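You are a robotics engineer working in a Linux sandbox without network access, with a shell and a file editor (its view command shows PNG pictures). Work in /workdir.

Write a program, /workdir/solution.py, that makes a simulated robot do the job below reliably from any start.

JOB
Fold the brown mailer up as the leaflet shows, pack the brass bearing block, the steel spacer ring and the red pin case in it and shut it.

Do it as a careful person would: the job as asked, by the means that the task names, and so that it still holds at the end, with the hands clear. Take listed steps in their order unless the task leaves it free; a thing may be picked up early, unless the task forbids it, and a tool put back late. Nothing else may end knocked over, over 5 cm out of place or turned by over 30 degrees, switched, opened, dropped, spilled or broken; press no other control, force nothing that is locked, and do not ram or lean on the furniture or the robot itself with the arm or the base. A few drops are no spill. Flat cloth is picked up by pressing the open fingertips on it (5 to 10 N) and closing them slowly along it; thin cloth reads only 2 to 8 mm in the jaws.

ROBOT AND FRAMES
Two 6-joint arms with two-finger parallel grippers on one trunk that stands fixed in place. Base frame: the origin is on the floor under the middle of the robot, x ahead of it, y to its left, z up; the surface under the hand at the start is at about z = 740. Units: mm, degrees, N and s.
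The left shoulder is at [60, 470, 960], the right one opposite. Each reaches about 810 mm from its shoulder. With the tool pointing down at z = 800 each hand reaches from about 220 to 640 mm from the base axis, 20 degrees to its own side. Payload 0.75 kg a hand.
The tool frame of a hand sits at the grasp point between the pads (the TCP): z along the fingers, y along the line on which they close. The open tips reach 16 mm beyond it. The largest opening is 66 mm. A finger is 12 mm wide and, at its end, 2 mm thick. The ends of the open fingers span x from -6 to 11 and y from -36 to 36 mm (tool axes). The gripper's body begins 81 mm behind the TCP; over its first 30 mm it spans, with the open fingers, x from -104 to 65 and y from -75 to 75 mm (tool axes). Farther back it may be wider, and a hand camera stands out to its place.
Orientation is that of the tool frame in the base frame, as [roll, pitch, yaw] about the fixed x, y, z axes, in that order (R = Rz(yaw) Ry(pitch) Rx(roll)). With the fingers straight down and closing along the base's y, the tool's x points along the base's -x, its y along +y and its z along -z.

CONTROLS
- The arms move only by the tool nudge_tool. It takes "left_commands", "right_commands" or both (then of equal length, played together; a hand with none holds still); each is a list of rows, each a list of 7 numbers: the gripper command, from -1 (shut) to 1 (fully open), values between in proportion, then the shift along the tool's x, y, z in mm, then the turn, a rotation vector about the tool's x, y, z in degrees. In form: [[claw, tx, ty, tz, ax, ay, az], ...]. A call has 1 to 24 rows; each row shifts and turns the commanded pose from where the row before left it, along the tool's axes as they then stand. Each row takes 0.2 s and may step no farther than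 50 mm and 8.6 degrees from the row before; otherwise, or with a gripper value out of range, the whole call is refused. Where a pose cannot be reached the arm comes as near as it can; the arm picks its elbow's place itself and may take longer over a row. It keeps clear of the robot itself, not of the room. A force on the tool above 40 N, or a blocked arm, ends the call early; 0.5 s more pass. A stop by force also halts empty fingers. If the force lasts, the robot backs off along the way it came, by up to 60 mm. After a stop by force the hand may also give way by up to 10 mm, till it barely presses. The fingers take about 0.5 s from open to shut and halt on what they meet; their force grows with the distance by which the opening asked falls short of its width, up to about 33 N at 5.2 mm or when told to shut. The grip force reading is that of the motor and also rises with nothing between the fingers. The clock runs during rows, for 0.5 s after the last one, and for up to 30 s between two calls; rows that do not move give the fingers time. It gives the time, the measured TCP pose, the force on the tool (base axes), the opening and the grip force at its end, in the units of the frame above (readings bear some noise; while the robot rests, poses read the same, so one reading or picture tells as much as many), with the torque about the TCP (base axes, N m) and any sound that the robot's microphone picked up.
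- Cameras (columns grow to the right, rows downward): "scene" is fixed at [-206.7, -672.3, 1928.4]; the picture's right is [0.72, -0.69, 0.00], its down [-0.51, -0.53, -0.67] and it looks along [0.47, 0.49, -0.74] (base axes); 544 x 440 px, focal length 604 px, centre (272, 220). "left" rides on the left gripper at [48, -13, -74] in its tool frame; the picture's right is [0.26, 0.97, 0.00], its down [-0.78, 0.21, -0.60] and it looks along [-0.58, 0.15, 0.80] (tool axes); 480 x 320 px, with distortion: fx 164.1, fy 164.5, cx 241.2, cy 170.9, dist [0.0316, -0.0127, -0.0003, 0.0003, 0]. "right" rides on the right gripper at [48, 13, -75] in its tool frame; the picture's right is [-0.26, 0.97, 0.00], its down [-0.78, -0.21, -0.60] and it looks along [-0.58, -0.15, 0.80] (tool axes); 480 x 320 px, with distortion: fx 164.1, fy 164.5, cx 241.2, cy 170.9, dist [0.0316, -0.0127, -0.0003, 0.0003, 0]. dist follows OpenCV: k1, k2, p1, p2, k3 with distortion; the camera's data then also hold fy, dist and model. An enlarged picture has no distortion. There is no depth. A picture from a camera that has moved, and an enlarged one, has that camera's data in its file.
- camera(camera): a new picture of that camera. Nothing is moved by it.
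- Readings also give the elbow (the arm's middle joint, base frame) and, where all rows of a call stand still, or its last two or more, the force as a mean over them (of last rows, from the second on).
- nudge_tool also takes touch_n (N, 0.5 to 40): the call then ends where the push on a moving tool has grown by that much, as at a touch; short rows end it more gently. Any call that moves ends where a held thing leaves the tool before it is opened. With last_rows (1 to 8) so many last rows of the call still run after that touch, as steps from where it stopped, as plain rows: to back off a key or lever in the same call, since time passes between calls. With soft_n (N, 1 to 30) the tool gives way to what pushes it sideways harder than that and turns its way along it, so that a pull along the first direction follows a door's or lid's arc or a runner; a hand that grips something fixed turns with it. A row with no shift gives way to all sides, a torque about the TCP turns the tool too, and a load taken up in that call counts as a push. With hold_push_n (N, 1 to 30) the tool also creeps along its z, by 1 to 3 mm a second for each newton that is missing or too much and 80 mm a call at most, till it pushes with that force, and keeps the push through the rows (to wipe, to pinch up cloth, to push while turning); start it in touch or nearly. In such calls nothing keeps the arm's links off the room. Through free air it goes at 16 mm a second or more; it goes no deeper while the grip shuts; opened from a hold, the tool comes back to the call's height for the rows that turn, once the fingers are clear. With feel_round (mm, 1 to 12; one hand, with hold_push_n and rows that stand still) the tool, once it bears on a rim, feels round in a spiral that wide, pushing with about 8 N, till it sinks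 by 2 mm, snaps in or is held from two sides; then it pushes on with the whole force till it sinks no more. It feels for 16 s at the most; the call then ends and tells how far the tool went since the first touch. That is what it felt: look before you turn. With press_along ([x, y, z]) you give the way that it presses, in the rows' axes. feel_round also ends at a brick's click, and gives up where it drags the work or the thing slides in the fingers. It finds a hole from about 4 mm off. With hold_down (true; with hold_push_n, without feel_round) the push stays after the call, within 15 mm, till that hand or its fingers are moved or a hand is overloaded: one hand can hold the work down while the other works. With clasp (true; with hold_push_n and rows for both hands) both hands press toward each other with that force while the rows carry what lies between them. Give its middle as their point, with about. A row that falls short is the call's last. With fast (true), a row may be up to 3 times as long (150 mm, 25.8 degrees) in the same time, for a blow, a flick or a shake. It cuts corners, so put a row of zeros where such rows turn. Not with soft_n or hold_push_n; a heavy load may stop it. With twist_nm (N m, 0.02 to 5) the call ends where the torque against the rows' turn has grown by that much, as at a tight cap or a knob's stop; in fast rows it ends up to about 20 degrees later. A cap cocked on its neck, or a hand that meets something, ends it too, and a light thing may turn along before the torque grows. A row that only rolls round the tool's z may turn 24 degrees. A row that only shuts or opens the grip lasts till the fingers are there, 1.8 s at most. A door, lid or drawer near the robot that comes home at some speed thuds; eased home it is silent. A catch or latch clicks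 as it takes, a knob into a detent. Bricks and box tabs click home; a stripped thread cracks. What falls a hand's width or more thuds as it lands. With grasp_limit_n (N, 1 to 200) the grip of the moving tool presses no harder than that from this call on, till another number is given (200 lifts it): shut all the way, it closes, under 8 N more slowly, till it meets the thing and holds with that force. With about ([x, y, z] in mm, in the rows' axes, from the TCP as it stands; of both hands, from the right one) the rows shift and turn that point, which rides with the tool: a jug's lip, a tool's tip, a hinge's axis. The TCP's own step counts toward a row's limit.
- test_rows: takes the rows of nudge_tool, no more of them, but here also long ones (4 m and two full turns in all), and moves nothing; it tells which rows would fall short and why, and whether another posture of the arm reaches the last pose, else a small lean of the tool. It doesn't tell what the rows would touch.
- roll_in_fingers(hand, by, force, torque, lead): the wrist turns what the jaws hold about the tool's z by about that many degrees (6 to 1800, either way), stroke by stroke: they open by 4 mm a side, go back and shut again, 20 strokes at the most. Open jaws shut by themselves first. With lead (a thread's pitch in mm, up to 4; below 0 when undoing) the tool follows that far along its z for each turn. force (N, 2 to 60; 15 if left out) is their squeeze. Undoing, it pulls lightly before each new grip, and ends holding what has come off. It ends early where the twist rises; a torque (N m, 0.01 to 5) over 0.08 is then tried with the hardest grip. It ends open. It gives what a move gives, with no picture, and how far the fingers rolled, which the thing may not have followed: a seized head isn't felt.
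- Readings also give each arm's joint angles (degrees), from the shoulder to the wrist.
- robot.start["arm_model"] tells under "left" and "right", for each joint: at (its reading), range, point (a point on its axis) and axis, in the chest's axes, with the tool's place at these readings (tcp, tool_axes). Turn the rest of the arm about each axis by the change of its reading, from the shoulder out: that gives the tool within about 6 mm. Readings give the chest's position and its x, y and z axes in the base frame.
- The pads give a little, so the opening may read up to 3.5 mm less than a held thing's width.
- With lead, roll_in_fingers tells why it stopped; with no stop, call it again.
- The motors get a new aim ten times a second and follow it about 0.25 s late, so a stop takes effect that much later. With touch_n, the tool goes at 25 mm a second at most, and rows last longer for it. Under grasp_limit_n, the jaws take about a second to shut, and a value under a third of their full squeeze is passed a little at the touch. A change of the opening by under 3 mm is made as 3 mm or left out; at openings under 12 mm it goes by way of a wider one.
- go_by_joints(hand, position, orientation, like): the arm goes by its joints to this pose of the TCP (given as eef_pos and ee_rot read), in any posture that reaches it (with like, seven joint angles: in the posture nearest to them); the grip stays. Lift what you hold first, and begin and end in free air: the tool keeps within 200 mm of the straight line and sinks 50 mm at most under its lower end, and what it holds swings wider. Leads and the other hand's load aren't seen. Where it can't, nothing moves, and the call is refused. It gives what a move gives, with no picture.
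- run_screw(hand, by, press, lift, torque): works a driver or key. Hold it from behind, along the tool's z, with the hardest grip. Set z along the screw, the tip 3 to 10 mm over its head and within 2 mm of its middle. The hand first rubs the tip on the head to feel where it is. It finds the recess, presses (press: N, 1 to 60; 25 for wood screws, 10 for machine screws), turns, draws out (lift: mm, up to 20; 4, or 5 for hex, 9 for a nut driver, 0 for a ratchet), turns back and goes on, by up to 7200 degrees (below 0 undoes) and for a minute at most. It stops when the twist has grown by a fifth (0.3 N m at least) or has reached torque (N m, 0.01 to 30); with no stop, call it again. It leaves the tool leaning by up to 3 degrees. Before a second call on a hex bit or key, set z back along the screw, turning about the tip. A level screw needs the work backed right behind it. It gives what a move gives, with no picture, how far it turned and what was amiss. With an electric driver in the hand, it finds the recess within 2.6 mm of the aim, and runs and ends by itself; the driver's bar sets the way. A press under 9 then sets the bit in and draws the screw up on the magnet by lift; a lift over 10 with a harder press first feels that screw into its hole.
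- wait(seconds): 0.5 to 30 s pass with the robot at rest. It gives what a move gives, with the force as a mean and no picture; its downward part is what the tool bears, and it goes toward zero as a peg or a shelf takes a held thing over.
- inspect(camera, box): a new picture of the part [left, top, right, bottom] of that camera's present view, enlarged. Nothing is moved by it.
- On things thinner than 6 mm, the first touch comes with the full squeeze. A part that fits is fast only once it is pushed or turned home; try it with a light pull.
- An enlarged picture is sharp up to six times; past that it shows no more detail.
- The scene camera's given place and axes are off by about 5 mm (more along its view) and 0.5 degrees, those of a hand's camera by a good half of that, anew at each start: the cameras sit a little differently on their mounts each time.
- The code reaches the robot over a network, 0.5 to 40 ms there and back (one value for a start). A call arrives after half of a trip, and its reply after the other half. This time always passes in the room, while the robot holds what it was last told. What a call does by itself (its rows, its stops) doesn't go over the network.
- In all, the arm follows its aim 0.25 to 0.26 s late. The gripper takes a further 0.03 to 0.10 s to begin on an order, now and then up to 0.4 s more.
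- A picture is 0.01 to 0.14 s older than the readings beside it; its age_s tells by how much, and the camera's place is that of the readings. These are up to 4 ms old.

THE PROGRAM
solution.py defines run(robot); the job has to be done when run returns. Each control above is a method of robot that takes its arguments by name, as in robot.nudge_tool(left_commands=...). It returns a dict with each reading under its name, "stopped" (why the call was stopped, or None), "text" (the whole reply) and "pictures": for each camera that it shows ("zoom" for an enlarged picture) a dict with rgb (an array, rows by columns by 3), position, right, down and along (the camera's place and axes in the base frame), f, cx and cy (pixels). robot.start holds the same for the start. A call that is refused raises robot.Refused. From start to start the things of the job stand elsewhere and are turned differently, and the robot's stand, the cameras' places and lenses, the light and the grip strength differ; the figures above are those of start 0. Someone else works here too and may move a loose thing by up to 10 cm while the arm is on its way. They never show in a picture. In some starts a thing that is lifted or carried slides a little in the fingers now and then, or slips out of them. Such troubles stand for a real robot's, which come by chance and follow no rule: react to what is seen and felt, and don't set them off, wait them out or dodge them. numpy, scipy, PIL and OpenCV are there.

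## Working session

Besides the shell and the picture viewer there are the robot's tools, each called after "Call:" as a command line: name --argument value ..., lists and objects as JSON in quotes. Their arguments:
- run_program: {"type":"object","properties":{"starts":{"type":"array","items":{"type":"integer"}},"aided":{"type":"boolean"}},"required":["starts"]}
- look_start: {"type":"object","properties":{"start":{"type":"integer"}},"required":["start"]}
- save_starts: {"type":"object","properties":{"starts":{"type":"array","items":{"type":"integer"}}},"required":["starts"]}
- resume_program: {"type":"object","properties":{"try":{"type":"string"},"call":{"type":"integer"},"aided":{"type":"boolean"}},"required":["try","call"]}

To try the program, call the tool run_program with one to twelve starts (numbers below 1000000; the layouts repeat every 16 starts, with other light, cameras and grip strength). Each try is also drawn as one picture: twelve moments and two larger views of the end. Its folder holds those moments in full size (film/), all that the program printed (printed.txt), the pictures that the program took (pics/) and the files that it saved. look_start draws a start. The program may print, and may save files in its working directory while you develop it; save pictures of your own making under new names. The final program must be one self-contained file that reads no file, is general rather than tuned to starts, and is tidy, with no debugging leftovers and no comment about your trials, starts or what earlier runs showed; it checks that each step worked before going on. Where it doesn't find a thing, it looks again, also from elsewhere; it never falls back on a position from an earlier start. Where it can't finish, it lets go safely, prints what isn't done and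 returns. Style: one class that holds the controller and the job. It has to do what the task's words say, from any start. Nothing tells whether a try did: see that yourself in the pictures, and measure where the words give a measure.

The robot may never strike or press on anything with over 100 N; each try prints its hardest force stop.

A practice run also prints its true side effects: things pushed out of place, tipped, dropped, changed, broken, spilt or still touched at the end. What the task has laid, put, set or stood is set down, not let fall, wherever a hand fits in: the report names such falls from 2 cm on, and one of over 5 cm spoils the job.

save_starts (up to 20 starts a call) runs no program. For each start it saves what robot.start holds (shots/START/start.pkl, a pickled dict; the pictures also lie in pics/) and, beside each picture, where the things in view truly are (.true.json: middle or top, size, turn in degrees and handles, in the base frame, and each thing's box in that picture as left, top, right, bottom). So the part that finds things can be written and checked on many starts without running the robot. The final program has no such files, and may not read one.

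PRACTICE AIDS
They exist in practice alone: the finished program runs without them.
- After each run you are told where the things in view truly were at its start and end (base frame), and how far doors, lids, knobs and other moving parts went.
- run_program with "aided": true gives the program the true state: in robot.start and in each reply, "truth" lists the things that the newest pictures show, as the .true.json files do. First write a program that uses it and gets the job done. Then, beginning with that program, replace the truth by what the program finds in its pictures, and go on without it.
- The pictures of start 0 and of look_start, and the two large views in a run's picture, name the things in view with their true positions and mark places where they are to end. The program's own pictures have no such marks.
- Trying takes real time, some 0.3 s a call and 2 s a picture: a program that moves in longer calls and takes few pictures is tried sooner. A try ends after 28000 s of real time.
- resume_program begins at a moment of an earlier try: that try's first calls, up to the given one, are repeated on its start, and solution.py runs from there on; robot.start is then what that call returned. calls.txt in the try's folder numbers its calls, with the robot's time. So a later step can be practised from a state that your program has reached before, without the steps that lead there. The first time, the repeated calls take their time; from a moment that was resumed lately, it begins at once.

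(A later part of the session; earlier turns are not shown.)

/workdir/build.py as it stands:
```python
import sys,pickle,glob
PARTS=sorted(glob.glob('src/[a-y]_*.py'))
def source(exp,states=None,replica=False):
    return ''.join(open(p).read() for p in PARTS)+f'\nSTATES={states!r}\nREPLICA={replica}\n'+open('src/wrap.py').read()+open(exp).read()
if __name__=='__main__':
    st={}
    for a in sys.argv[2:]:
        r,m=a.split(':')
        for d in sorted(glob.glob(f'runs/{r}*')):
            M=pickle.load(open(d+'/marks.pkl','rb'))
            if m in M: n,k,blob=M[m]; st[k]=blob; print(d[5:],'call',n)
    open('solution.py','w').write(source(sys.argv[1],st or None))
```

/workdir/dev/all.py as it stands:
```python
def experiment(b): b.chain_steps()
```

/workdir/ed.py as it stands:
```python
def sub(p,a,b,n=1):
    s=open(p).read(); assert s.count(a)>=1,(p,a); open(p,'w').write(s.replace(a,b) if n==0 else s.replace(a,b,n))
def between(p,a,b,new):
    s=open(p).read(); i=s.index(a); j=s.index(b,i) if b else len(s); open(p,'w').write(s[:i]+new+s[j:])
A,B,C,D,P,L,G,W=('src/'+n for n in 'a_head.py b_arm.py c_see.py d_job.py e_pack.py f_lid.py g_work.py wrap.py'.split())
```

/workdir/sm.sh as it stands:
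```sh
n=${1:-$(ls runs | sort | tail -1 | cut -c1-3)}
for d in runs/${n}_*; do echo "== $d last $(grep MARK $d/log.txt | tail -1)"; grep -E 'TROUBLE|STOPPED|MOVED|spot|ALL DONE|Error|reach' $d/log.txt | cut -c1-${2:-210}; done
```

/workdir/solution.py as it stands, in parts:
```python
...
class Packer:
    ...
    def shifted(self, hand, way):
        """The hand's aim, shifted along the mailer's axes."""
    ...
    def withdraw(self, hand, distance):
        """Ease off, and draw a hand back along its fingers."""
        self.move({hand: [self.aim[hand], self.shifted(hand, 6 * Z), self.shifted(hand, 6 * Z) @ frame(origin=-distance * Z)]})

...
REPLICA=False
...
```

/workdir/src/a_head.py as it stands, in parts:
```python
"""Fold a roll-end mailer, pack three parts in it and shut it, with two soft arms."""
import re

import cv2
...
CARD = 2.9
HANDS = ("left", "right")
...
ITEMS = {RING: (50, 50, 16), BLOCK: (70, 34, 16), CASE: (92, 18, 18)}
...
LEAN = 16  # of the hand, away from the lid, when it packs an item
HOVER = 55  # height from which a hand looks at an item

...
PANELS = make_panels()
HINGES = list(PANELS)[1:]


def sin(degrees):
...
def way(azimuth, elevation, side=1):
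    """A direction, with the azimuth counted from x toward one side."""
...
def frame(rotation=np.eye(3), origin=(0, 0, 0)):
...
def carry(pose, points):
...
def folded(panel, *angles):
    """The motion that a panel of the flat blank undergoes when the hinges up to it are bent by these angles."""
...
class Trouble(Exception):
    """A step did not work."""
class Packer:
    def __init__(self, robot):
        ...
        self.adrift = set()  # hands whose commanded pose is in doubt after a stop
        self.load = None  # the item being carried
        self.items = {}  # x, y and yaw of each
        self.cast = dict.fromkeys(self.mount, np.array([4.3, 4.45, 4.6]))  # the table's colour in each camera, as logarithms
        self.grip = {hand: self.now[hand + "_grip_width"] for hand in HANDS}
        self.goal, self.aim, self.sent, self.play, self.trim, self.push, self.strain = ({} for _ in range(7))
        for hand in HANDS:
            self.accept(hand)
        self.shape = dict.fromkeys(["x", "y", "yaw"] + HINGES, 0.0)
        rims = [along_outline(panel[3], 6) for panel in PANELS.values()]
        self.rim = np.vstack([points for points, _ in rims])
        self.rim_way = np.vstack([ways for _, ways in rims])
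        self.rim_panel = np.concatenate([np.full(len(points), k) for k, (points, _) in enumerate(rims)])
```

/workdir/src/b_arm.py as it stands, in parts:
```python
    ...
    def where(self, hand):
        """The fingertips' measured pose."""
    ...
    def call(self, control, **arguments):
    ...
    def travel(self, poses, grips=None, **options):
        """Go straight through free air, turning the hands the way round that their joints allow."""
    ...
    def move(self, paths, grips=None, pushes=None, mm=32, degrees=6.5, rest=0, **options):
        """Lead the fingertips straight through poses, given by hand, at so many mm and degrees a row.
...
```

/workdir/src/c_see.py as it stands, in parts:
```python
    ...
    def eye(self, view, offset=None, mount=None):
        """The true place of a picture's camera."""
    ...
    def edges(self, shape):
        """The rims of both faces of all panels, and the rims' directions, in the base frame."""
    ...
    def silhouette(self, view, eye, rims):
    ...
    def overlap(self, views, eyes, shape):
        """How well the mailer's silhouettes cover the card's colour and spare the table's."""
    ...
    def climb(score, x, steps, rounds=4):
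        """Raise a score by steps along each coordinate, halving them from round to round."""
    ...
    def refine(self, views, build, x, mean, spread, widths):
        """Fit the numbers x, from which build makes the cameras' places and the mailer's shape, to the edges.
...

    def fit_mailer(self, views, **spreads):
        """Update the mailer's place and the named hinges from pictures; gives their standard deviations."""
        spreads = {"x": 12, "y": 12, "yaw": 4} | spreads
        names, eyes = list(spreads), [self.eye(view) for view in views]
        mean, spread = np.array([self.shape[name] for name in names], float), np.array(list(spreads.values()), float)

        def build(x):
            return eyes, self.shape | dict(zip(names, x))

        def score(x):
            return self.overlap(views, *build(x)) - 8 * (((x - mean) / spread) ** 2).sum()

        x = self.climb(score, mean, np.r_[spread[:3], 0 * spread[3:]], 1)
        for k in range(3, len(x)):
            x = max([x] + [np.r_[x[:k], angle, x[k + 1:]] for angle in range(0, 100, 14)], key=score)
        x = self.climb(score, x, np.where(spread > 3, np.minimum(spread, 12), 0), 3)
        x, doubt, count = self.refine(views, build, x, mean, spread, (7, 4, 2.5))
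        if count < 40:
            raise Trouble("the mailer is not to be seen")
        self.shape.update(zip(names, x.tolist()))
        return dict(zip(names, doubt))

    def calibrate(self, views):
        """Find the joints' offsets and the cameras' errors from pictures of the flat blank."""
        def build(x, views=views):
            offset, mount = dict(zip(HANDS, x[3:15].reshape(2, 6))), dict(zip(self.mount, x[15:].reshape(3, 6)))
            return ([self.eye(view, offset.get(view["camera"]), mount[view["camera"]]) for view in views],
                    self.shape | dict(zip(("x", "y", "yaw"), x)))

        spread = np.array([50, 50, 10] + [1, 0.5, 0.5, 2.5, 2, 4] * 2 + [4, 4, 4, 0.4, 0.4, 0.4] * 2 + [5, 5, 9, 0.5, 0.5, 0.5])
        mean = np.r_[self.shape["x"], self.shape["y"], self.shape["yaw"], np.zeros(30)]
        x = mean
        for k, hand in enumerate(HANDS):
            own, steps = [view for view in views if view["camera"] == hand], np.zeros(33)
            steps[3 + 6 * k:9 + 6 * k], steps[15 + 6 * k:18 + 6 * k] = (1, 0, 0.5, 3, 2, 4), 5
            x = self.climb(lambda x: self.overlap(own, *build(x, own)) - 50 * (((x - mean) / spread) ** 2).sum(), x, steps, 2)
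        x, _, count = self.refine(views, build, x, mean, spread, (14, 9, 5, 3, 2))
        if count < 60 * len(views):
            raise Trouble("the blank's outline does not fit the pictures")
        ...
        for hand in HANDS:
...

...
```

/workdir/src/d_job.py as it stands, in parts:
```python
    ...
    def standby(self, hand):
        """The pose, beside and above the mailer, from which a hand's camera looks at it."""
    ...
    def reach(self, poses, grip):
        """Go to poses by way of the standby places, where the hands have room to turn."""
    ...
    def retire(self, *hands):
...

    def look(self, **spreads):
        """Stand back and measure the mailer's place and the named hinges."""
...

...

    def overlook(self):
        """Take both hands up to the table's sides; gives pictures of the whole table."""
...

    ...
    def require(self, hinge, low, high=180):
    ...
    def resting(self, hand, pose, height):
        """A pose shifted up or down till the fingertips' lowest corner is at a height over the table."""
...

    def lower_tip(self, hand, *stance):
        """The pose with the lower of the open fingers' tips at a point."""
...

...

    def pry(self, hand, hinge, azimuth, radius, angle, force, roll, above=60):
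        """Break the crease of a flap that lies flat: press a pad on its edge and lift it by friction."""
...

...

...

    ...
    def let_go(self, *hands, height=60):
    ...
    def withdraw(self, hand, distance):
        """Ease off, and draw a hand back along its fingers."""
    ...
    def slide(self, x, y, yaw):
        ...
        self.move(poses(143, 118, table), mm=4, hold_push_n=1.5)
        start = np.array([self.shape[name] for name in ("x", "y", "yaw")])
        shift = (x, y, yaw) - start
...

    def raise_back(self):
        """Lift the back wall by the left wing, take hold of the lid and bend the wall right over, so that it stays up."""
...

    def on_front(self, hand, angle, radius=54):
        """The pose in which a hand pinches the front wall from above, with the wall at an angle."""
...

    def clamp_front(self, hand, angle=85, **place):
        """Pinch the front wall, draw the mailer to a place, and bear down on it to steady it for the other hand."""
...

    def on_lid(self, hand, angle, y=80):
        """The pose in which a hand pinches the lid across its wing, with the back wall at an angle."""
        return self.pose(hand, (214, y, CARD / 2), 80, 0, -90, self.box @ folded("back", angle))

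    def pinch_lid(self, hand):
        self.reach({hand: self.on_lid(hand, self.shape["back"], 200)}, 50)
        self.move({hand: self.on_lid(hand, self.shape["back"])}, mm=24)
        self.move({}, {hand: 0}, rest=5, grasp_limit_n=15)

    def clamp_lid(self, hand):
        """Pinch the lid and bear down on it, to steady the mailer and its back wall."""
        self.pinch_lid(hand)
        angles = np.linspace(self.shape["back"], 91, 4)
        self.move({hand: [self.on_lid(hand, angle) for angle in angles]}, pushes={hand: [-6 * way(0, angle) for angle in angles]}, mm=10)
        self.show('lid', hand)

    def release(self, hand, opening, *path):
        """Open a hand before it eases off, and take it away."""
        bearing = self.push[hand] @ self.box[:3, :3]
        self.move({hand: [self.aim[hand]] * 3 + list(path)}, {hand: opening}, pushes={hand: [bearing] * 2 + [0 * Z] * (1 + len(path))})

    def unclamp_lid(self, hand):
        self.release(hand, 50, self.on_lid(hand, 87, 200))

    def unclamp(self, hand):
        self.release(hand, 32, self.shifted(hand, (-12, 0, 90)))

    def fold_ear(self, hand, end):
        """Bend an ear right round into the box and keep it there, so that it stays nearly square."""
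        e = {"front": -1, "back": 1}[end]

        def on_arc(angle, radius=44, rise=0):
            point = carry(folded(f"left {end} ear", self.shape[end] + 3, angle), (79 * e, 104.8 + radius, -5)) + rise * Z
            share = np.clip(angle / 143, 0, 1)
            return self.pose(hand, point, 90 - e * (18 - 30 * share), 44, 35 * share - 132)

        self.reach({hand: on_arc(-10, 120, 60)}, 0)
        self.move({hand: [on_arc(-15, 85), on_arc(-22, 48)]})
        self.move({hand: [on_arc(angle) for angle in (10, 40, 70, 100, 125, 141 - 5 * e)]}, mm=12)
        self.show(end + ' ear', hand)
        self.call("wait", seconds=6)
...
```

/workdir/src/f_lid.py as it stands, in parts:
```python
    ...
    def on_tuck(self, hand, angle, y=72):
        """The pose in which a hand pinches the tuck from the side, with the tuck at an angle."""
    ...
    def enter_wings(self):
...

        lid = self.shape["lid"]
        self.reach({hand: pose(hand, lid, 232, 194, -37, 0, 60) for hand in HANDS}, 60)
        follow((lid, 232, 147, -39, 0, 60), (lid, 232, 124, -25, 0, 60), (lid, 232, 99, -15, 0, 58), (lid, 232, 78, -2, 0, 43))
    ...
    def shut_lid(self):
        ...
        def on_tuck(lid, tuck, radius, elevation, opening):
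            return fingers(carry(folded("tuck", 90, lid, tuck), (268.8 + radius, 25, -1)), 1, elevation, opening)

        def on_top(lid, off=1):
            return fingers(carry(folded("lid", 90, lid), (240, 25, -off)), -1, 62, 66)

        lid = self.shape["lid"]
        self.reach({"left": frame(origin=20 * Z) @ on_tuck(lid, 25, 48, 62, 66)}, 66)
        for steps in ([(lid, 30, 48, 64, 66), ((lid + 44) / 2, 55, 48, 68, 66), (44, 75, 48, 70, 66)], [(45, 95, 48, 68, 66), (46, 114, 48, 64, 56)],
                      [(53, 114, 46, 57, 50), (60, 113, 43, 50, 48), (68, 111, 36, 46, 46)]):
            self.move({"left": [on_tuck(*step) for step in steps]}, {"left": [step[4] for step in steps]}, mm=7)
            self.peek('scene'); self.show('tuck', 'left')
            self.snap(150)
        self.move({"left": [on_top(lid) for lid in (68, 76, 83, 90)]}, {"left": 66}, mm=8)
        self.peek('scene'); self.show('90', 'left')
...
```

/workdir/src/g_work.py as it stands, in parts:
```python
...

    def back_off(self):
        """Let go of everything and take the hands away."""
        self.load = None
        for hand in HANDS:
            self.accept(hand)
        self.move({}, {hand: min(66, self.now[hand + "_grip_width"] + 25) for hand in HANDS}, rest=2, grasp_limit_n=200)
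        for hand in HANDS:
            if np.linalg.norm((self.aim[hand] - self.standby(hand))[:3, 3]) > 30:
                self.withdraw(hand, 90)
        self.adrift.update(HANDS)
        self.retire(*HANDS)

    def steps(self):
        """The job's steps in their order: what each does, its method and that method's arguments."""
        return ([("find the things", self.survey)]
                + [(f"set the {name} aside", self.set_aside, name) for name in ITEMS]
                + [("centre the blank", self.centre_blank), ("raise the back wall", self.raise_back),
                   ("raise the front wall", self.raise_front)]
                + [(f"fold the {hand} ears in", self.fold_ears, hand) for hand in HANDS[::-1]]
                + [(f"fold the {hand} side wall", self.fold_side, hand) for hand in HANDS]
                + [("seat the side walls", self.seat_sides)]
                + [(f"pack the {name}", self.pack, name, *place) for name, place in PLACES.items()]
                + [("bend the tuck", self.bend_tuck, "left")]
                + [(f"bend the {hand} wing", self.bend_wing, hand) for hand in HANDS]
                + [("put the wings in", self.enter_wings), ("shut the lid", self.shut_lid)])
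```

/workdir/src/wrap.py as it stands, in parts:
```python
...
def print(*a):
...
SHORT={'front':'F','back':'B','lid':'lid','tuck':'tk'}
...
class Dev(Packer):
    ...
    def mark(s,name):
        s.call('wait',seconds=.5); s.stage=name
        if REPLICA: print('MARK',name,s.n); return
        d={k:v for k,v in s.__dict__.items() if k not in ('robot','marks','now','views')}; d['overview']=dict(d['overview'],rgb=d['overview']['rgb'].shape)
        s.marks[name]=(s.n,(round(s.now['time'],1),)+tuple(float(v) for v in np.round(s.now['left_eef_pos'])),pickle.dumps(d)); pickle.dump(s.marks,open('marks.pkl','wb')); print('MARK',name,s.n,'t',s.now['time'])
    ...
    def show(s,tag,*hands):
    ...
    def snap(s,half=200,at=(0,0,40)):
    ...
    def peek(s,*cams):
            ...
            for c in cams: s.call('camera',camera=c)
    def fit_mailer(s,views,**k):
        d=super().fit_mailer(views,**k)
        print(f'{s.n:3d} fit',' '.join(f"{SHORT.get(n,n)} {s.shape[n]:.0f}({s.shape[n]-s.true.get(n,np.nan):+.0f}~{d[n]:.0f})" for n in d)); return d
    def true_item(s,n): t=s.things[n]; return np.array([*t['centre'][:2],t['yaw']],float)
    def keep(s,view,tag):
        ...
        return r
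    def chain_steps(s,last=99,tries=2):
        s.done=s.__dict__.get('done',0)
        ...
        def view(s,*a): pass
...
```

```bash
cd /workdir; for d in runs/05[345]_*; do echo == $d; cut -c1-220 $d/log.txt; done
```

```text
== runs/053_start1
181 fit x 460(-1~0) y -19(+2~0) yaw -12(+0~0)
183 tipped    l[-123  32  77] e[0.4 -1.8 0.3] f[-5 7 2] g66 r[151 -76 124] e[0.8 0.2 2.1] f[-10 -5  4] g2 box(2,-0,-1) tilt8 B62 lid-0
186 lowered   l[-96 28 26] e[2.1 -2.  2. ] f[-2 1 2] g66 r[109 -77 145] e[2.4 -0.4 2.6] f[10 4 -5] g2 box(2,-0,-1) tilt7 B79
196 fit x 466(+4~1) y -23(-2~1) yaw -14(+0~0) F 6(-5~1)
197 scoop     l[-102  30  23] e[-5.2 0.2 -4.5] f[-2 0 2] g66 r[23 -91  3] e[-0.8 -0.5 -2.3] f[0 1 14] g0 box(-2,1,-1) tilt2 F11 B75
198 148       l[5 29 48] e[-3.3 -1.4 0.2] f[-16 12  6] g66 r[35 -98  3] e[10.8 -6.9 -2.1] f[4 1 12] g0 box(36,-3,-16) F101 lO2
207 fit x 497(-0~0) y -28(+2~0) yaw -31(+1~0) F 60(-0~0) B 73(+0~0)
TROUBLE 6 raise the front wall : the front panel stands at 60 degrees @ ['raise_front:882', 'require:713']
208 all       l[-187 220 198] e[1.2 0.2 -1.7] f[2 -1 3] g66 r[104 -259 201] e[0.9 0.6 1.1] f[-6 -5 -1] g66 box(1,-2,-1) F60 B73 lw9
time 294.9
== runs/054_start12
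334 clamp     r[-64 -53 53] e[0.8 -1.2 -2.1] f[3 4 12] g3 box(-1,-4,-1) F92 lbe77
339 fit x 450(+1~0) y -1(+3~0) yaw -0(+1~0)
341 tipped    l[-16 264 56] e[-0.4 -0.8 -0.4] f[2 0 1] g66 r[-53 -51 75] e[1.1 0. -0.5] f[-8 -7 2] g3 box(3,-3,-1) tilt10 
344 lowered   l[-12 223 30] e[2.2 0.4 -0.6] f[-6 2 3] g66 r[-61 -54 53] e[3.1 -2.5 -2.2] f[2 0 15] g3 box(3,-5,-1) lO4 lT2
345 scoop     l[-10 208 31] e[3.5 2.8 -0.2] f[-7 3 6] g66 box(3,-5,-1) lO6 lT4 lI3
346 up        l[-9 73 145] e[5. 3.3 0.3] f[-8 6 1] g66 box(4,-5,-2) F89 lfe90 lbe91 lO90 lT9 lI8
350 fit x 455(+1~0) y -4(+2~0) yaw -2(+0~0) lO 48(+1~1) lT 1(-0~2)
353 flat      l[-2 115 84] e[6.6 3.2 5.6] f[-7 10 6] g66 box(-1,-2,-0) lbe97 lT45 lI29
360 fit x 455(+0~0) y -7(+2~0) yaw -1(+1~0) B 70(-1~0) F 91(+2~1)
367 lid       r[66 -79 150] e[2. 0.7 0.8] f[9 4 3] g2 box(-2,-5,-1) B88 lid4 lbe90
369 rolled    l[-11 99 34] e[-0.1 -7.6 4.2] f[-6 8 4] g27 box(-2,-5,-1) F85 lT92 lI73
371 squeezed  l[-10 100 34] e[-0.4 -7.8 7.1] f[-9 11 8] g12 box(0,-7,-1) lT70 lI110
373 back      l[-9 99 33] e[0.7 -4.9 6.4] f[6 -11 -1] g9 box(-1,-8,-1) lT66 lI114
   NOTE 374 heard click, click
375 sheared   l[-12 102 31] e[-1.8 -11.2  4.4] f[-7 9 12] g17 box(-2,-9,0) lT80 lI101
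388 fit x 454(+1~0) y -13(+2~0) yaw -1(+0~0) F 90(+3~0) B 89(-0~0) lO 89(-0~0)
MARK 9 389 t 605.7
397 clamp     l[-66 55 51] e[-1.7 3.4 -4.1] f[-2 0 13] g2 box(-1,0,-1) F91 lid1
402 fit x 450(+1~0) y 3(+3~0) yaw -1(+0~0)
404 tipped    l[-54 48 75] e[1.2 0.1 -0.4] f[-9 6 1] g2 r[-9 -266  54] e[0.3 0.7 -2.8] f[2 -1 3] g66 box(3,-5,1) tilt11 
407 lowered   l[-66 51 51] e[-0.4 2.8 -4.9] f[3 -2 12] g2 r[-12 -223  29] e[1.8 0.1 -1.6] f[-7 -3 4] g66 box(2,-3,1) rO4 rT2
408 scoop     r[-13 -206  30] e[0.5 -0.7 -1.3] f[-6 -3 4] g66 box(3,-2,1) rO6 rT4 rI3
409 up        r[-8 -74 143] e[5.5 -4.3 -1.4] f[-7 -7 2] g66 box(3,-2,1) rfe90 rO90 rT11 rI9
413 fit x 453(-0~0) y 3(+2~0) yaw 0(+0~0) rO 47(+1~1) rT 1(-0~1)
416 flat      r[-1 -116  82] e[7.7 -4.7 3.3] f[-7 -10  4] g66 box(0,-2,-0) rbe90 rT63 rI12
423 fit x 452(+0~0) y 7(+2~0) yaw 0(+0~0) B 87(-1~0) F 93(+3~1)
431 rolled    r[-10 -98 35] e[0.4 7.8 5.4] f[-7 -7 4] g27 box(-1,0,-0) rT98 rI64
433 squeezed  r[-9 -103  35] e[0.7 5.3 7.6] f[-6 -5 12] g12 box(-0,2,-0) rT71 rI109
435 back      r[-9 -101  34] e[1.2 3.3 7.4] f[5 9 1] g9 box(-0,2,-0) rT68 rI112
   NOTE 436 heard click, click
437 sheared   r[-8 -105  32] e[1.6 7.5 4.9] f[-6 -11 11] g17 box(-0,2,-0) rT80 rI100
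450 fit x 455(+1~0) y 7(+2~0) yaw 0(+0~0) F 77(-12~0) B 88(-1~0) rO 89(-0~1)
MARK 10 451 t 696.7
452 all       box(-1,-2,-0) F90 B89 lfe90 lbe90 lw9 lO90 lT79 lI100 rfe90 rbe90 rO90 rT80 rI99
ALL DONE ('steel', [20.0, 428.0, 8.0], 0) ('brass', [11.0, -441.0, 8.0], 0) ('red p', [-133.0, 426.0, 9.0], 0)
time 696.7
== runs/055_start4
607 tuck      l[-39 24 162] e[-4. -1.  3.9] f[-9 11 0] g66 box(-1,2,-0) B91 lid42 tk71
   MOVED 609 brass [454.0, -49.0, 751.0] [467.0, -52.0, 751.0] -4.0 0
   MOVED 609 steel [437.0, 7.0, 751.0] [450.0, 4.0, 751.0] -24.0 0
   MOVED 609 red p [465.0, 56.0, 752.0] [479.0, 53.0, 752.0] -4.0 0
610 tuck      l[-26 22 135] e[-6.3 -3.3 2.8] f[0 -1 5] g57 box(12,-0,-1) lid48 tk90
613 tuck      l[-44 22 106] e[-4.5 -3.1 3.1] f[-1 -2 4] g46 box(12,-0,-1) lid66 tk83
616 90        l[-64 24 67] e[-1.3 -1.  4.8] f[1 1 6] g66 box(12,-0,-1) lid86 tk50
618 press     l[-65 23 65] e[-1.7 -1.6 4.7] f[-1 6 11] g66 box(12,-0,-1) tk42
626 fit x 466(-1~0) y -11(-2~0) yaw -5(+0~0) lid 67(+4~0)
TROUBLE 19 shut the lid : the lid panel stands at 67 degrees @ ['shut_lid:1314', 'require:713']
627 all       l[-43 281 199] e[-2.5 0.9 -0.6] f[0 -1 2] g66 r[ 7 -278 203] e[-1. -0.2 3.2] f[0 -2 -2] g66 box(1,2,-0) F91 B91 lid64 tk46 lfe90 lbe90 lw89 lO90 lT86 lI93 rfe90 rbe90 rw89 rO90 rT85 rI95
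time 922.9
```

```bash
cd /workdir
python3 - <<'E'
from ed import *
between(D,'''    def lower_tip(self''','''    def pry(self''','''    def lower_tip(self, hand, *stance, opening=66):
        """The pose with the lower finger's tip at a point."""
        pose = self.pose(hand, *stance)
        return pose @ frame(origin=(opening / 2 + 1) * np.sign(pose[2, 1]) * Y)

    def hold(self, hand, x, y, elevation, force=12, above=40, height=CARD, azimuth=90):
        """Press the mailer down with the shut fingertips, from the hand's own side."""
        self.grip[hand] = 0
        pose = self.pose(hand, (x, y, 0), azimuth, elevation, 90)
        self.reach({hand: self.resting(hand, pose, height + above)}, 0)
        self.move({hand: self.resting(hand, pose, height + 8)})
        self.move({hand: self.resting(hand, pose, height - 0.5)}, mm=5)
        for _ in range(4):
            spot = frame(origin=(self.where(hand) - self.aim[hand])[2, 3] * Z) @ self.aim[hand]
            self.move({hand: spot}, pushes={hand: -force * Z})
            if (spot - self.where(hand))[2, 3] < 0.15 * force:
                break

''')
between(D,'''    def raise_back(self):''','''    def on_front(self''','''    def on_lid(self, hand, angle, y=80):
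        """The pose in which a hand pinches the lid across its wing, with the back wall at an angle."""
        return self.pose(hand, (214, y, CARD / 2), 80, 0, -90, self.box @ folded("back", angle))

    def pinch_lid(self, hand):
        self.reach({hand: self.on_lid(hand, self.shape["back"], 200)}, 50)
        self.move({hand: self.on_lid(hand, self.shape["back"])}, mm=24)
        self.move({}, {hand: 0}, rest=5, grasp_limit_n=15)

    def lift_back(self):
        """Get a finger under the left wing, lift lid and back wall by it, and take hold of the lid."""
        def under(y, z, elevation, angle=0):
            return self.box @ folded("back", angle) @ np.linalg.inv(self.box) @ self.lower_tip("left", (218, y, z), 90, elevation, -90)

        if self.shape["left wing"] < 7:
            self.hold("right", 215, 5, 60, above=70)
            self.glance("left")
            self.pry("left", np.array([218, 97.3, 0]), 90, 63.7, 33, 7.5, 90)
            self.let_go(*HANDS, height=40)
        self.hold("right", -12, 94, 44, above=30)
        self.travel({"left": under(185, 90, 50)}, {"left": 66})
        self.move({"left": under(185, 40, 38)})
        self.glance("left", **{"left wing": 8})
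        self.require("left wing", 5)
        self.move({"left": [under(172, 6, 38), under(155, 4.5, 38), under(124, 4.5, 38)]}, mm=8)
        self.move({"left": [under(120, -1, 34, 8), under(105, -1, 25, 16), under(90, -1, 15, 28)]}, mm=12)
        self.show('28', *HANDS)
        self.move({"left": [under(80, -1, 8, 40)] + [self.on_lid("left", angle) for angle in (65, 85, 103)]})
        self.move({}, {"left": 0}, rest=5, grasp_limit_n=15)
        self.show('pinch', *HANDS)
        self.move({"left": [self.on_lid("left", angle) for angle in (90, 76)]})
        self.withdraw("right", 130)

    def raise_back(self):
        """Stand the back wall up, draw the mailer out by it, and bend it right over, so that it stays up."""
        if self.shape["back"] < 35:
            self.lift_back()
        else:
            self.pinch_lid("left")
        self.shape.update(x=462, y=15, yaw=6)
        self.move({"left": self.on_lid("left", 76)}, mm=16)
        self.move({"left": [self.on_lid("left", angle) for angle in (85, 100, 115, 130, 147)]})
        self.show('147', 'left')
        self.call("wait", seconds=7)
        self.move({"left": [self.on_lid("left", angle) for angle in (130, 115, 100, 82)]})
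        self.release("left", 50, self.on_lid("left", 82, 200))
        self.shape.update(back=80, y=10, yaw=3)
        self.look(back=8, lid=5)
        self.require("back", 66)

    def raise_front(self):
        """Tip the floor up by the lid to get a finger under the front wall, and bend that right over, so that it stays up."""
        def at(x, z, elevation):
            return self.lower_tip("left", (x, 22, z), 180, elevation, -90, opening=opening)

        def on_arc(angle, radius, elevation):
            x, _, z = carry(folded("front", angle), (-66.5 - radius, 0, -2))
            return at(x, z, elevation)

        def tipped(angle):
            return self.box @ folded("back", -angle) @ np.linalg.inv(self.box) @ level

        flat = self.shape["front"] < 20
        opening = 66 if flat else 0
        self.pinch_lid("right")
        self.shape.update(x=458, y=-15, yaw=-11)
        self.move({"right": self.on_lid("right", self.shape["back"])}, mm=12, degrees=3)
        self.reach({"left": at(-152, 60, 60)}, opening)
        self.glance("left")
        level = self.aim["right"]
        if flat:
            self.move({"right": [tipped(angle) for angle in (8, 16, 23)]}, mm=12)
            self.peek('scene'); self.show('tipped', *HANDS)
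            self.move({"left": [at(-150, 5, 58), at(-126, 4.5, 54)]}, mm=12)
            self.move({"right": [tipped(angle) for angle in (16, 8, 5)]}, mm=12)
        self.release("right", 50, self.aim["right"] @ frame(origin=-120 * Z))
        if flat:
            self.hold("right", -25, 80, 44)
            self.glance("left", front=8)
            self.require("front", 4.5)
            self.move({"left": [on_arc(angle, 56, 50) for angle in (8, 22, 42, 22)]}, mm=9)
            self.peek('scene'); self.show('broken', *HANDS)
            self.let_go("right", height=30)
        self.hold("right", 28, 94, 44, force=14)
        self.glance("left", front=8)
        sweep = [(angle, 54, min(62, 44 + angle / 7)) for angle in (25, 50, 80, 110, 130, 150) if angle > self.shape["front"] - 25]
        self.move({"left": [on_arc(*step) for step in sweep]}, mm=9, pushes={"left": [1.5 * way(0, 90 - step[0]) for step in sweep]})
        self.peek('scene'); self.show('148', *HANDS)
        self.call("wait", seconds=14)
        self.move({"left": [on_arc(120, 54, 60), on_arc(90, 54, 55), on_arc(62, 58, 55), on_arc(55, 130, 70)]}, mm=16)
        self.withdraw("right", 130)
        self.shape["front"] = 80
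        self.look(front=8, back=4)
        self.require("front", 66)

''')
s=open(D).read()
i=s.index('    def on_lid(self',s.index('def clamp_front')); j=s.index('    def clamp_lid(self')
open(D,'w').write(s[:i]+s[j:])
sub(D,'''pushes={hand: [bearing] * 2 + [0 * Z] * (1 + len(path))})''','''pushes={hand: [bearing] * 2 + [0 * Z] * (1 + len(path))},
                  grasp_limit_n=200)''') if False else None
# lid holder
sub(L,'''        self.reach({"left": frame(origin=20 * Z) @ on_tuck(lid, 25, 48, 62, 66)}, 66)
''','''        self.reach({"left": frame(origin=20 * Z) @ on_tuck(lid, 25, 48, 62, 66)}, 66)
        self.hold("right", -66, 101, 30, force=6, above=20, height=75, azimuth=100)
        self.peek('scene'); self.show('hold', 'right')
''')
between(L,'''        for steps in ([(lid, 30''','''        self.move({"left": [on_top(lid) for''','''        steer((lid, 30, 48, 64, 66), ((lid + 44) / 2, 55, 48, 68, 66), (44, 75, 50, 70, 66), (45, 95, 52, 68, 66), (46, 114, 52, 64, 60))
        self.glance("right")
        steer((46, 114, 52, 64, 60), (53, 114, 47, 57, 52), (60, 113, 43, 50, 48), (68, 111, 36, 46, 46))
        self.withdraw("right", 60)
''')
sub(L,'''        lid = self.shape["lid"]
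        self.reach({"left": frame''','''        def steer(*steps):
            self.move({"left": [on_tuck(*step) for step in steps]}, {"left": [step[4] for step in steps]}, mm=7)
            self.peek('scene'); self.show('tuck', *HANDS)
            self.snap(150)

        lid = self.shape["lid"]
        self.reach({"left": frame''')
sub(L,"(268.8 + radius, 25, -1)","(268.8 + radius, 15, -1)")
sub(L,"(240, 25, -off)","(240, 15, -off)")
# fit quality and wide search
between(C,'''    def fit_mailer(self''','''    def calibrate(self''','''    def misfit(self, view, eye, shape):
        """The share of the mailer's pixels in a picture that speak against a shape."""
        mask = self.silhouette(view, eye, self.edges(shape)[0])
        inside, near = cv2.erode(mask, np.ones((5, 5))) > 0, cv2.dilate(mask, np.ones((41, 41))) > cv2.dilate(mask, np.ones((5, 5)))
        return ((view["vote"][inside] < 0).sum() + (view["vote"][near] > 0).sum()) / (1 + (view["vote"][inside] > 0).sum())

    def search_mailer(self, views):
        """Find the mailer roughly, in the shape it is taken to have, after it has been moved."""
        eyes = [self.eye(view) for view in views]

        def score(place):
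            return self.overlap(views, eyes, self.shape | dict(zip(PLACE, place)))

        last = np.array([self.shape[name] for name in PLACE])
        grid = itertools.product(range(-160, 161, 40), range(-200, 201, 40), range(-60, 61, 15))
        best = sorted((last + shift for shift in grid), key=score)[-3:]
        self.shape.update(zip(PLACE, max((self.climb(score, place, (20, 20, 8), 3) for place in best), key=score).tolist()))

    def fit_mailer(self, views, **spreads):
        """Update the mailer's place and the named hinges from pictures, the scene's first; tells whether they fit."""
        spreads = {"x": 12, "y": 12, "yaw": 4} | spreads
        names, eyes = list(spreads), [self.eye(view) for view in views]
        mean, spread = np.array([self.shape[name] for name in names], float), np.array(list(spreads.values()), float)

        def build(x):
            return eyes, self.shape | dict(zip(names, x))

        def score(x):
            return self.overlap(views, *build(x)) - 8 * (((x - mean) / spread) ** 2).sum()

        x = self.climb(score, mean, np.r_[spread[:3], 0 * spread[3:]], 1)
        for k in range(3, len(x)):
            x = max([x] + [np.r_[x[:k], angle, x[k + 1:]] for angle in range(0, 100, 14)], key=score)
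        x = self.climb(score, x, np.where(spread > 3, np.minimum(spread, 12), 0), 3)
        x, self.doubt, count = self.refine(views, build, x, mean, spread, (7, 4, 2.5))
        self.shape.update(zip(names, x.tolist()))
        return count > 40 and self.misfit(views[0], eyes[0], self.shape) < 0.2

''')
sub(A,'import re\n','import itertools\nimport re\n')
sub(A,'HINGES = list(PANELS)[1:]\n','HINGES = list(PANELS)[1:]\nPLACE = ("x", "y", "yaw")\n')
for p in (B,C,D,P,L,G): 
    s=open(p).read(); open(p,'w').write(s.replace('("x", "y", "yaw")','PLACE'))
sub(A,'dict.fromkeys(["x", "y", "yaw"] + HINGES, 0.0)','dict.fromkeys([*PLACE, *HINGES], 0.0)')
between(D,'''    def look(self''','''    def overlook(self''','''    def mailer_views(self, *hands):
        return [self.view("scene", carry(self.box, (60, 0, 30)))] + [self.view(hand) for hand in hands]

    def look(self, **spreads):
        """Stand back and measure the mailer's place and the named hinges; search for it if it is not where it was."""
        self.retire(*HANDS)
        expected = dict(self.shape)
        if self.fit_mailer(self.mailer_views(*HANDS), **spreads):
            return
        self.shape = expected
        self.search_mailer(self.overlook())
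        self.retire(*HANDS)
        if not self.fit_mailer(self.mailer_views(*HANDS), **(self.free_hinges() | spreads)):
            raise Trouble("the mailer does not look as it should")

    def free_hinges(self):
        """The spreads of all hinges that may have moved."""
        return {name: 8 for name in HINGES if name in ("front", "back", "lid") or 5 < self.shape[name] < 85}

    def glance(self, *hands, **spreads):
        """Measure the mailer from where the hands are."""
        if not self.fit_mailer(self.mailer_views(*hands), **spreads):
            raise Trouble("the mailer is not where it should be")

''')
between(G,'''    def back_off(self''','''    def steps(self''','''    def back_off(self):
        """Set down what is carried, let go of the mailer and take the hands away."""
        self.load = None
        for hand in HANDS:
            width = self.now[hand + "_grip_width"]
            if width > 1.5 and self.grip[hand] == 0:
                self.release(hand, min(66, width + 25))
            if np.linalg.norm((self.aim[hand] - self.standby(hand))[:3, 3]) > 60:
                self.withdraw(hand, 90)
        self.retire(*HANDS)

    def work(self):
        """Go through the steps; after a trouble, back off, look at everything again and repeat the step."""
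        steps = self.steps()
        for number, (what, step, *arguments) in enumerate(steps):
            if self.skip(number): continue
            for attempt in range(ATTEMPTS):
                try:
                    if attempt:
                        self.back_off()
                        if number:
                            self.look(**self.free_hinges())
                    step(*arguments)
                    break
                except (Trouble, self.robot.Refused) as trouble:
                    print(f"Could not {what}: {trouble}")
                    self.debug(number)
            else:
                print("Not done:", ", ".join(what for what, *_ in steps[number:]))
                try:
                    self.back_off()
                except (Trouble, self.robot.Refused) as trouble:
                    print(f"Could not take the hands away: {trouble}")
                return
            self.mark(number)
        print("The mailer is folded, packed and shut.")

''')
sub(A,'HOVER = 55 ','ATTEMPTS = 3  # at each step\nHOVER = 55 ')
# wrap
between(W,'''    def fit_mailer(s''','''    def true_item''','''    def misfit(s,*a): s.mf=super().misfit(*a); return s.mf
    def fit_mailer(s,views,**k):
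        s.mf=9; r=super().fit_mailer(views,**k); d=dict(zip({'x':0,'y':0,'yaw':0}|k,s.doubt))
        print(f'{s.n:3d} fit {s.mf:.2f}',' '.join(f"{SHORT.get(n,n)} {s.shape[n]:.0f}({s.shape[n]-s.true.get(n,np.nan):+.0f}"+(f"~{d[n]:.0f})" if d[n]>1.5 else ")") for n in d))
        if not r or s.mf>0.12: pickle.dump(dict(views=[dict(camera=v['camera'],lens=v['lens'],rgb=v['rgb'],eye=s.eye(v),cast=s.cast[v['camera']]) for v in views],shape=s.shape,true=s.true),open(f'fit{s.n:03d}.pkl','wb'))
        return r
''')
between(W,'''    def chain_steps(s''','''    if REPLICA:
        def survey''','''    def skip(s,k): return k<s.__dict__.get('done',0) or k>s.last or (REPLICA and k==0)
    def debug(s,k):
        e=sys.exc_info()[1]; print('TROUBLE',k,'@',[f'{f.name}:{f.lineno}' for f in traceback.extract_tb(e.__traceback__)][1:4]); s.peek('scene'); s.show('all',*HANDS); s.snap()
    def chain_steps(s,last=99,tries=3):
        global ATTEMPTS
        ATTEMPTS=tries; s.last=last; s.work()
        s.peek('scene'); s.show('all'); print('END',*[(n[:5],carry(np.linalg.inv(s.box),s.things[n]['centre']).round().tolist(),s.things[n]['tilt']) for n in ITEMS if n in s.things])
''')
sub(W,"        s.call('wait',seconds=.5); s.stage=name","        if type(name) is int: s.done=name+1; name=str(name)\n        s.call('wait',seconds=.5); s.stage=name")
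sub('sm.sh',"TROUBLE|STOPPED|MOVED|spot|ALL DONE|Error|reach","Could|Not done|mailer is|TROUBLE|STOPPED|MOVED|spot|END|Error|reach|MISS")
E
grep -n "grasp_limit" src/*.py | cut -c1-170; grep -n "self.hold(" src/*.py
```

```text
src/d_job.py:171:        self.move({}, {hand: 0}, rest=5, grasp_limit_n=15)
src/d_job.py:192:        self.move({}, {"left": 0}, rest=5, grasp_limit_n=15)
src/d_job.py:267:        self.move({}, {hand: 0}, rest=4, grasp_limit_n=20)
src/d_job.py:372:                  {hand: [step[3] for step in roll]}, mm=5, grasp_limit_n=200)
src/d_job.py:394:        self.move({}, {hand: 0}, rest=3, grasp_limit_n=200)
src/e_pack.py:76:                    self.move({}, {hand: 0}, rest=3, grasp_limit_n=200)
src/f_lid.py:13:        self.move({}, {hand: 0}, rest=3, grasp_limit_n=200)
src/f_lid.py:33:        self.move({}, {hand: 0}, rest=3, grasp_limit_n=200)
src/d_job.py:179:            self.hold("right", 215, 5, 60, above=70)
src/d_job.py:183:        self.hold("right", -12, 94, 44, above=30)
src/d_job.py:241:            self.hold("right", -25, 80, 44)
src/d_job.py:247:        self.hold("right", 28, 94, 44, force=14)
src/f_lid.py:90:        self.hold("right", -66, 101, 30, force=6, above=20, height=75, azimuth=100)
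```

```bash
cd /workdir && python3 - <<'E'
from ed import *
sub(D,"self.shifted(hand, 6 * Z), self.shifted(hand, 6 * Z) @","self.shifted(hand, 9 * Z), self.shifted(hand, 9 * Z) @")
E
python3 build.py dev/all.py && python3 -m pyflakes solution.py 2>&1 | head; cat > dev/x2.py <<'E'
def experiment(b): b.chain_steps(tries=1)
E
timeout 550 python3 rs2.py dev/x2.py "" "" 2>&1 | cut -c1-170 | tail -50
```

```text
python3.13: No module named pyflakes
MARK 1 3
MARK 2 4
MARK 3 5
MARK 4 9
 23 edge      l[218 128  7] e[-0.3 2.6 0.2] f[-10 16 -1] g66 r[214 -5  3] e[-0.6 0.5 -0. ] f[-3 -8 13] g-2 box(0,-0,-0) 
 24 pried     l[218 114 45] e[0.3 -2.2 4.8] f[-5 10 -1] g66 r[214 -4  3] e[-0.7 1.2 -0.1] f[-2 -6 14] g-2 box(0,-0,-0) lw40
 37 28        l[192 88 99] e[6.4 6.6 -0.6] f[13 -3 -7] g66 r[-13 -95  3] e[-1. -0.3 -0. ] f[1 0 20] g-1 box(0,-0,-0) B22 lid8 lw16
 39 pinch     l[55 91 158] e[22.1 10.7 13.2] f[8 5 0] g3 r[-13 -95  4] e[-0.8 -0.3 0.2] f[1 -1 19] g-2 box(3,-1,-1) tilt2 B87 lid17 lw6 rfe2 rbe-3 rO2
   HIT 41 chain_steps:1513>work:1393>raise_back:873>lift_back:868>withdraw:803 ('right_bracket', 'rw') 2.7
 43 147       l[-61 75 92] e[-4.2 -4.8 10.6] f[3 -1 10] g3 box(-20,-29,-7) B135 lid15 lbe-5 rbe-5 rO0
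MARK 5 51
 62 tipped    l[-112  24  75] e[-0.3 0.3 -1.8] f[-7 13 3] g66 r[159 -79 116] e[-0.8 0. -3.1] f[-18 -7  6] g3 box(1,0,0) B47 lid8 lbe-0 lw15 rfe0 rbe-0
Could not raise the front wall: the front panel stands at 0 degrees
TROUBLE 6 @ ['raise_front:916', 'require:747']
 71 all       l[-113  20  22] e[-0.6 0.6 -2.7] f[-8 10 6] g66 r[-35 -80  3] e[-0.5 -0.1 -0.2] f[2 1 18] g-2 box(0,-0,0) B49 lid10 lw14
Not done: raise the front wall, fold the right ears in, fold the left ears in, fold the left side wall, fold the right side wall, seat the side walls, pack the steel spac
 76 all       box(-0,-0,-0) B49 lid10 lw14
END ('steel', [44.0, 522.0, 8.0], np.float64(0.0010014470085137942)) ('brass', [242.0, -418.0, 8.0], np.float64(0.0)) ('red p', [-63.0, 538.0, 9.0], np.float64(0.0))
sim 132 real 16.4
```

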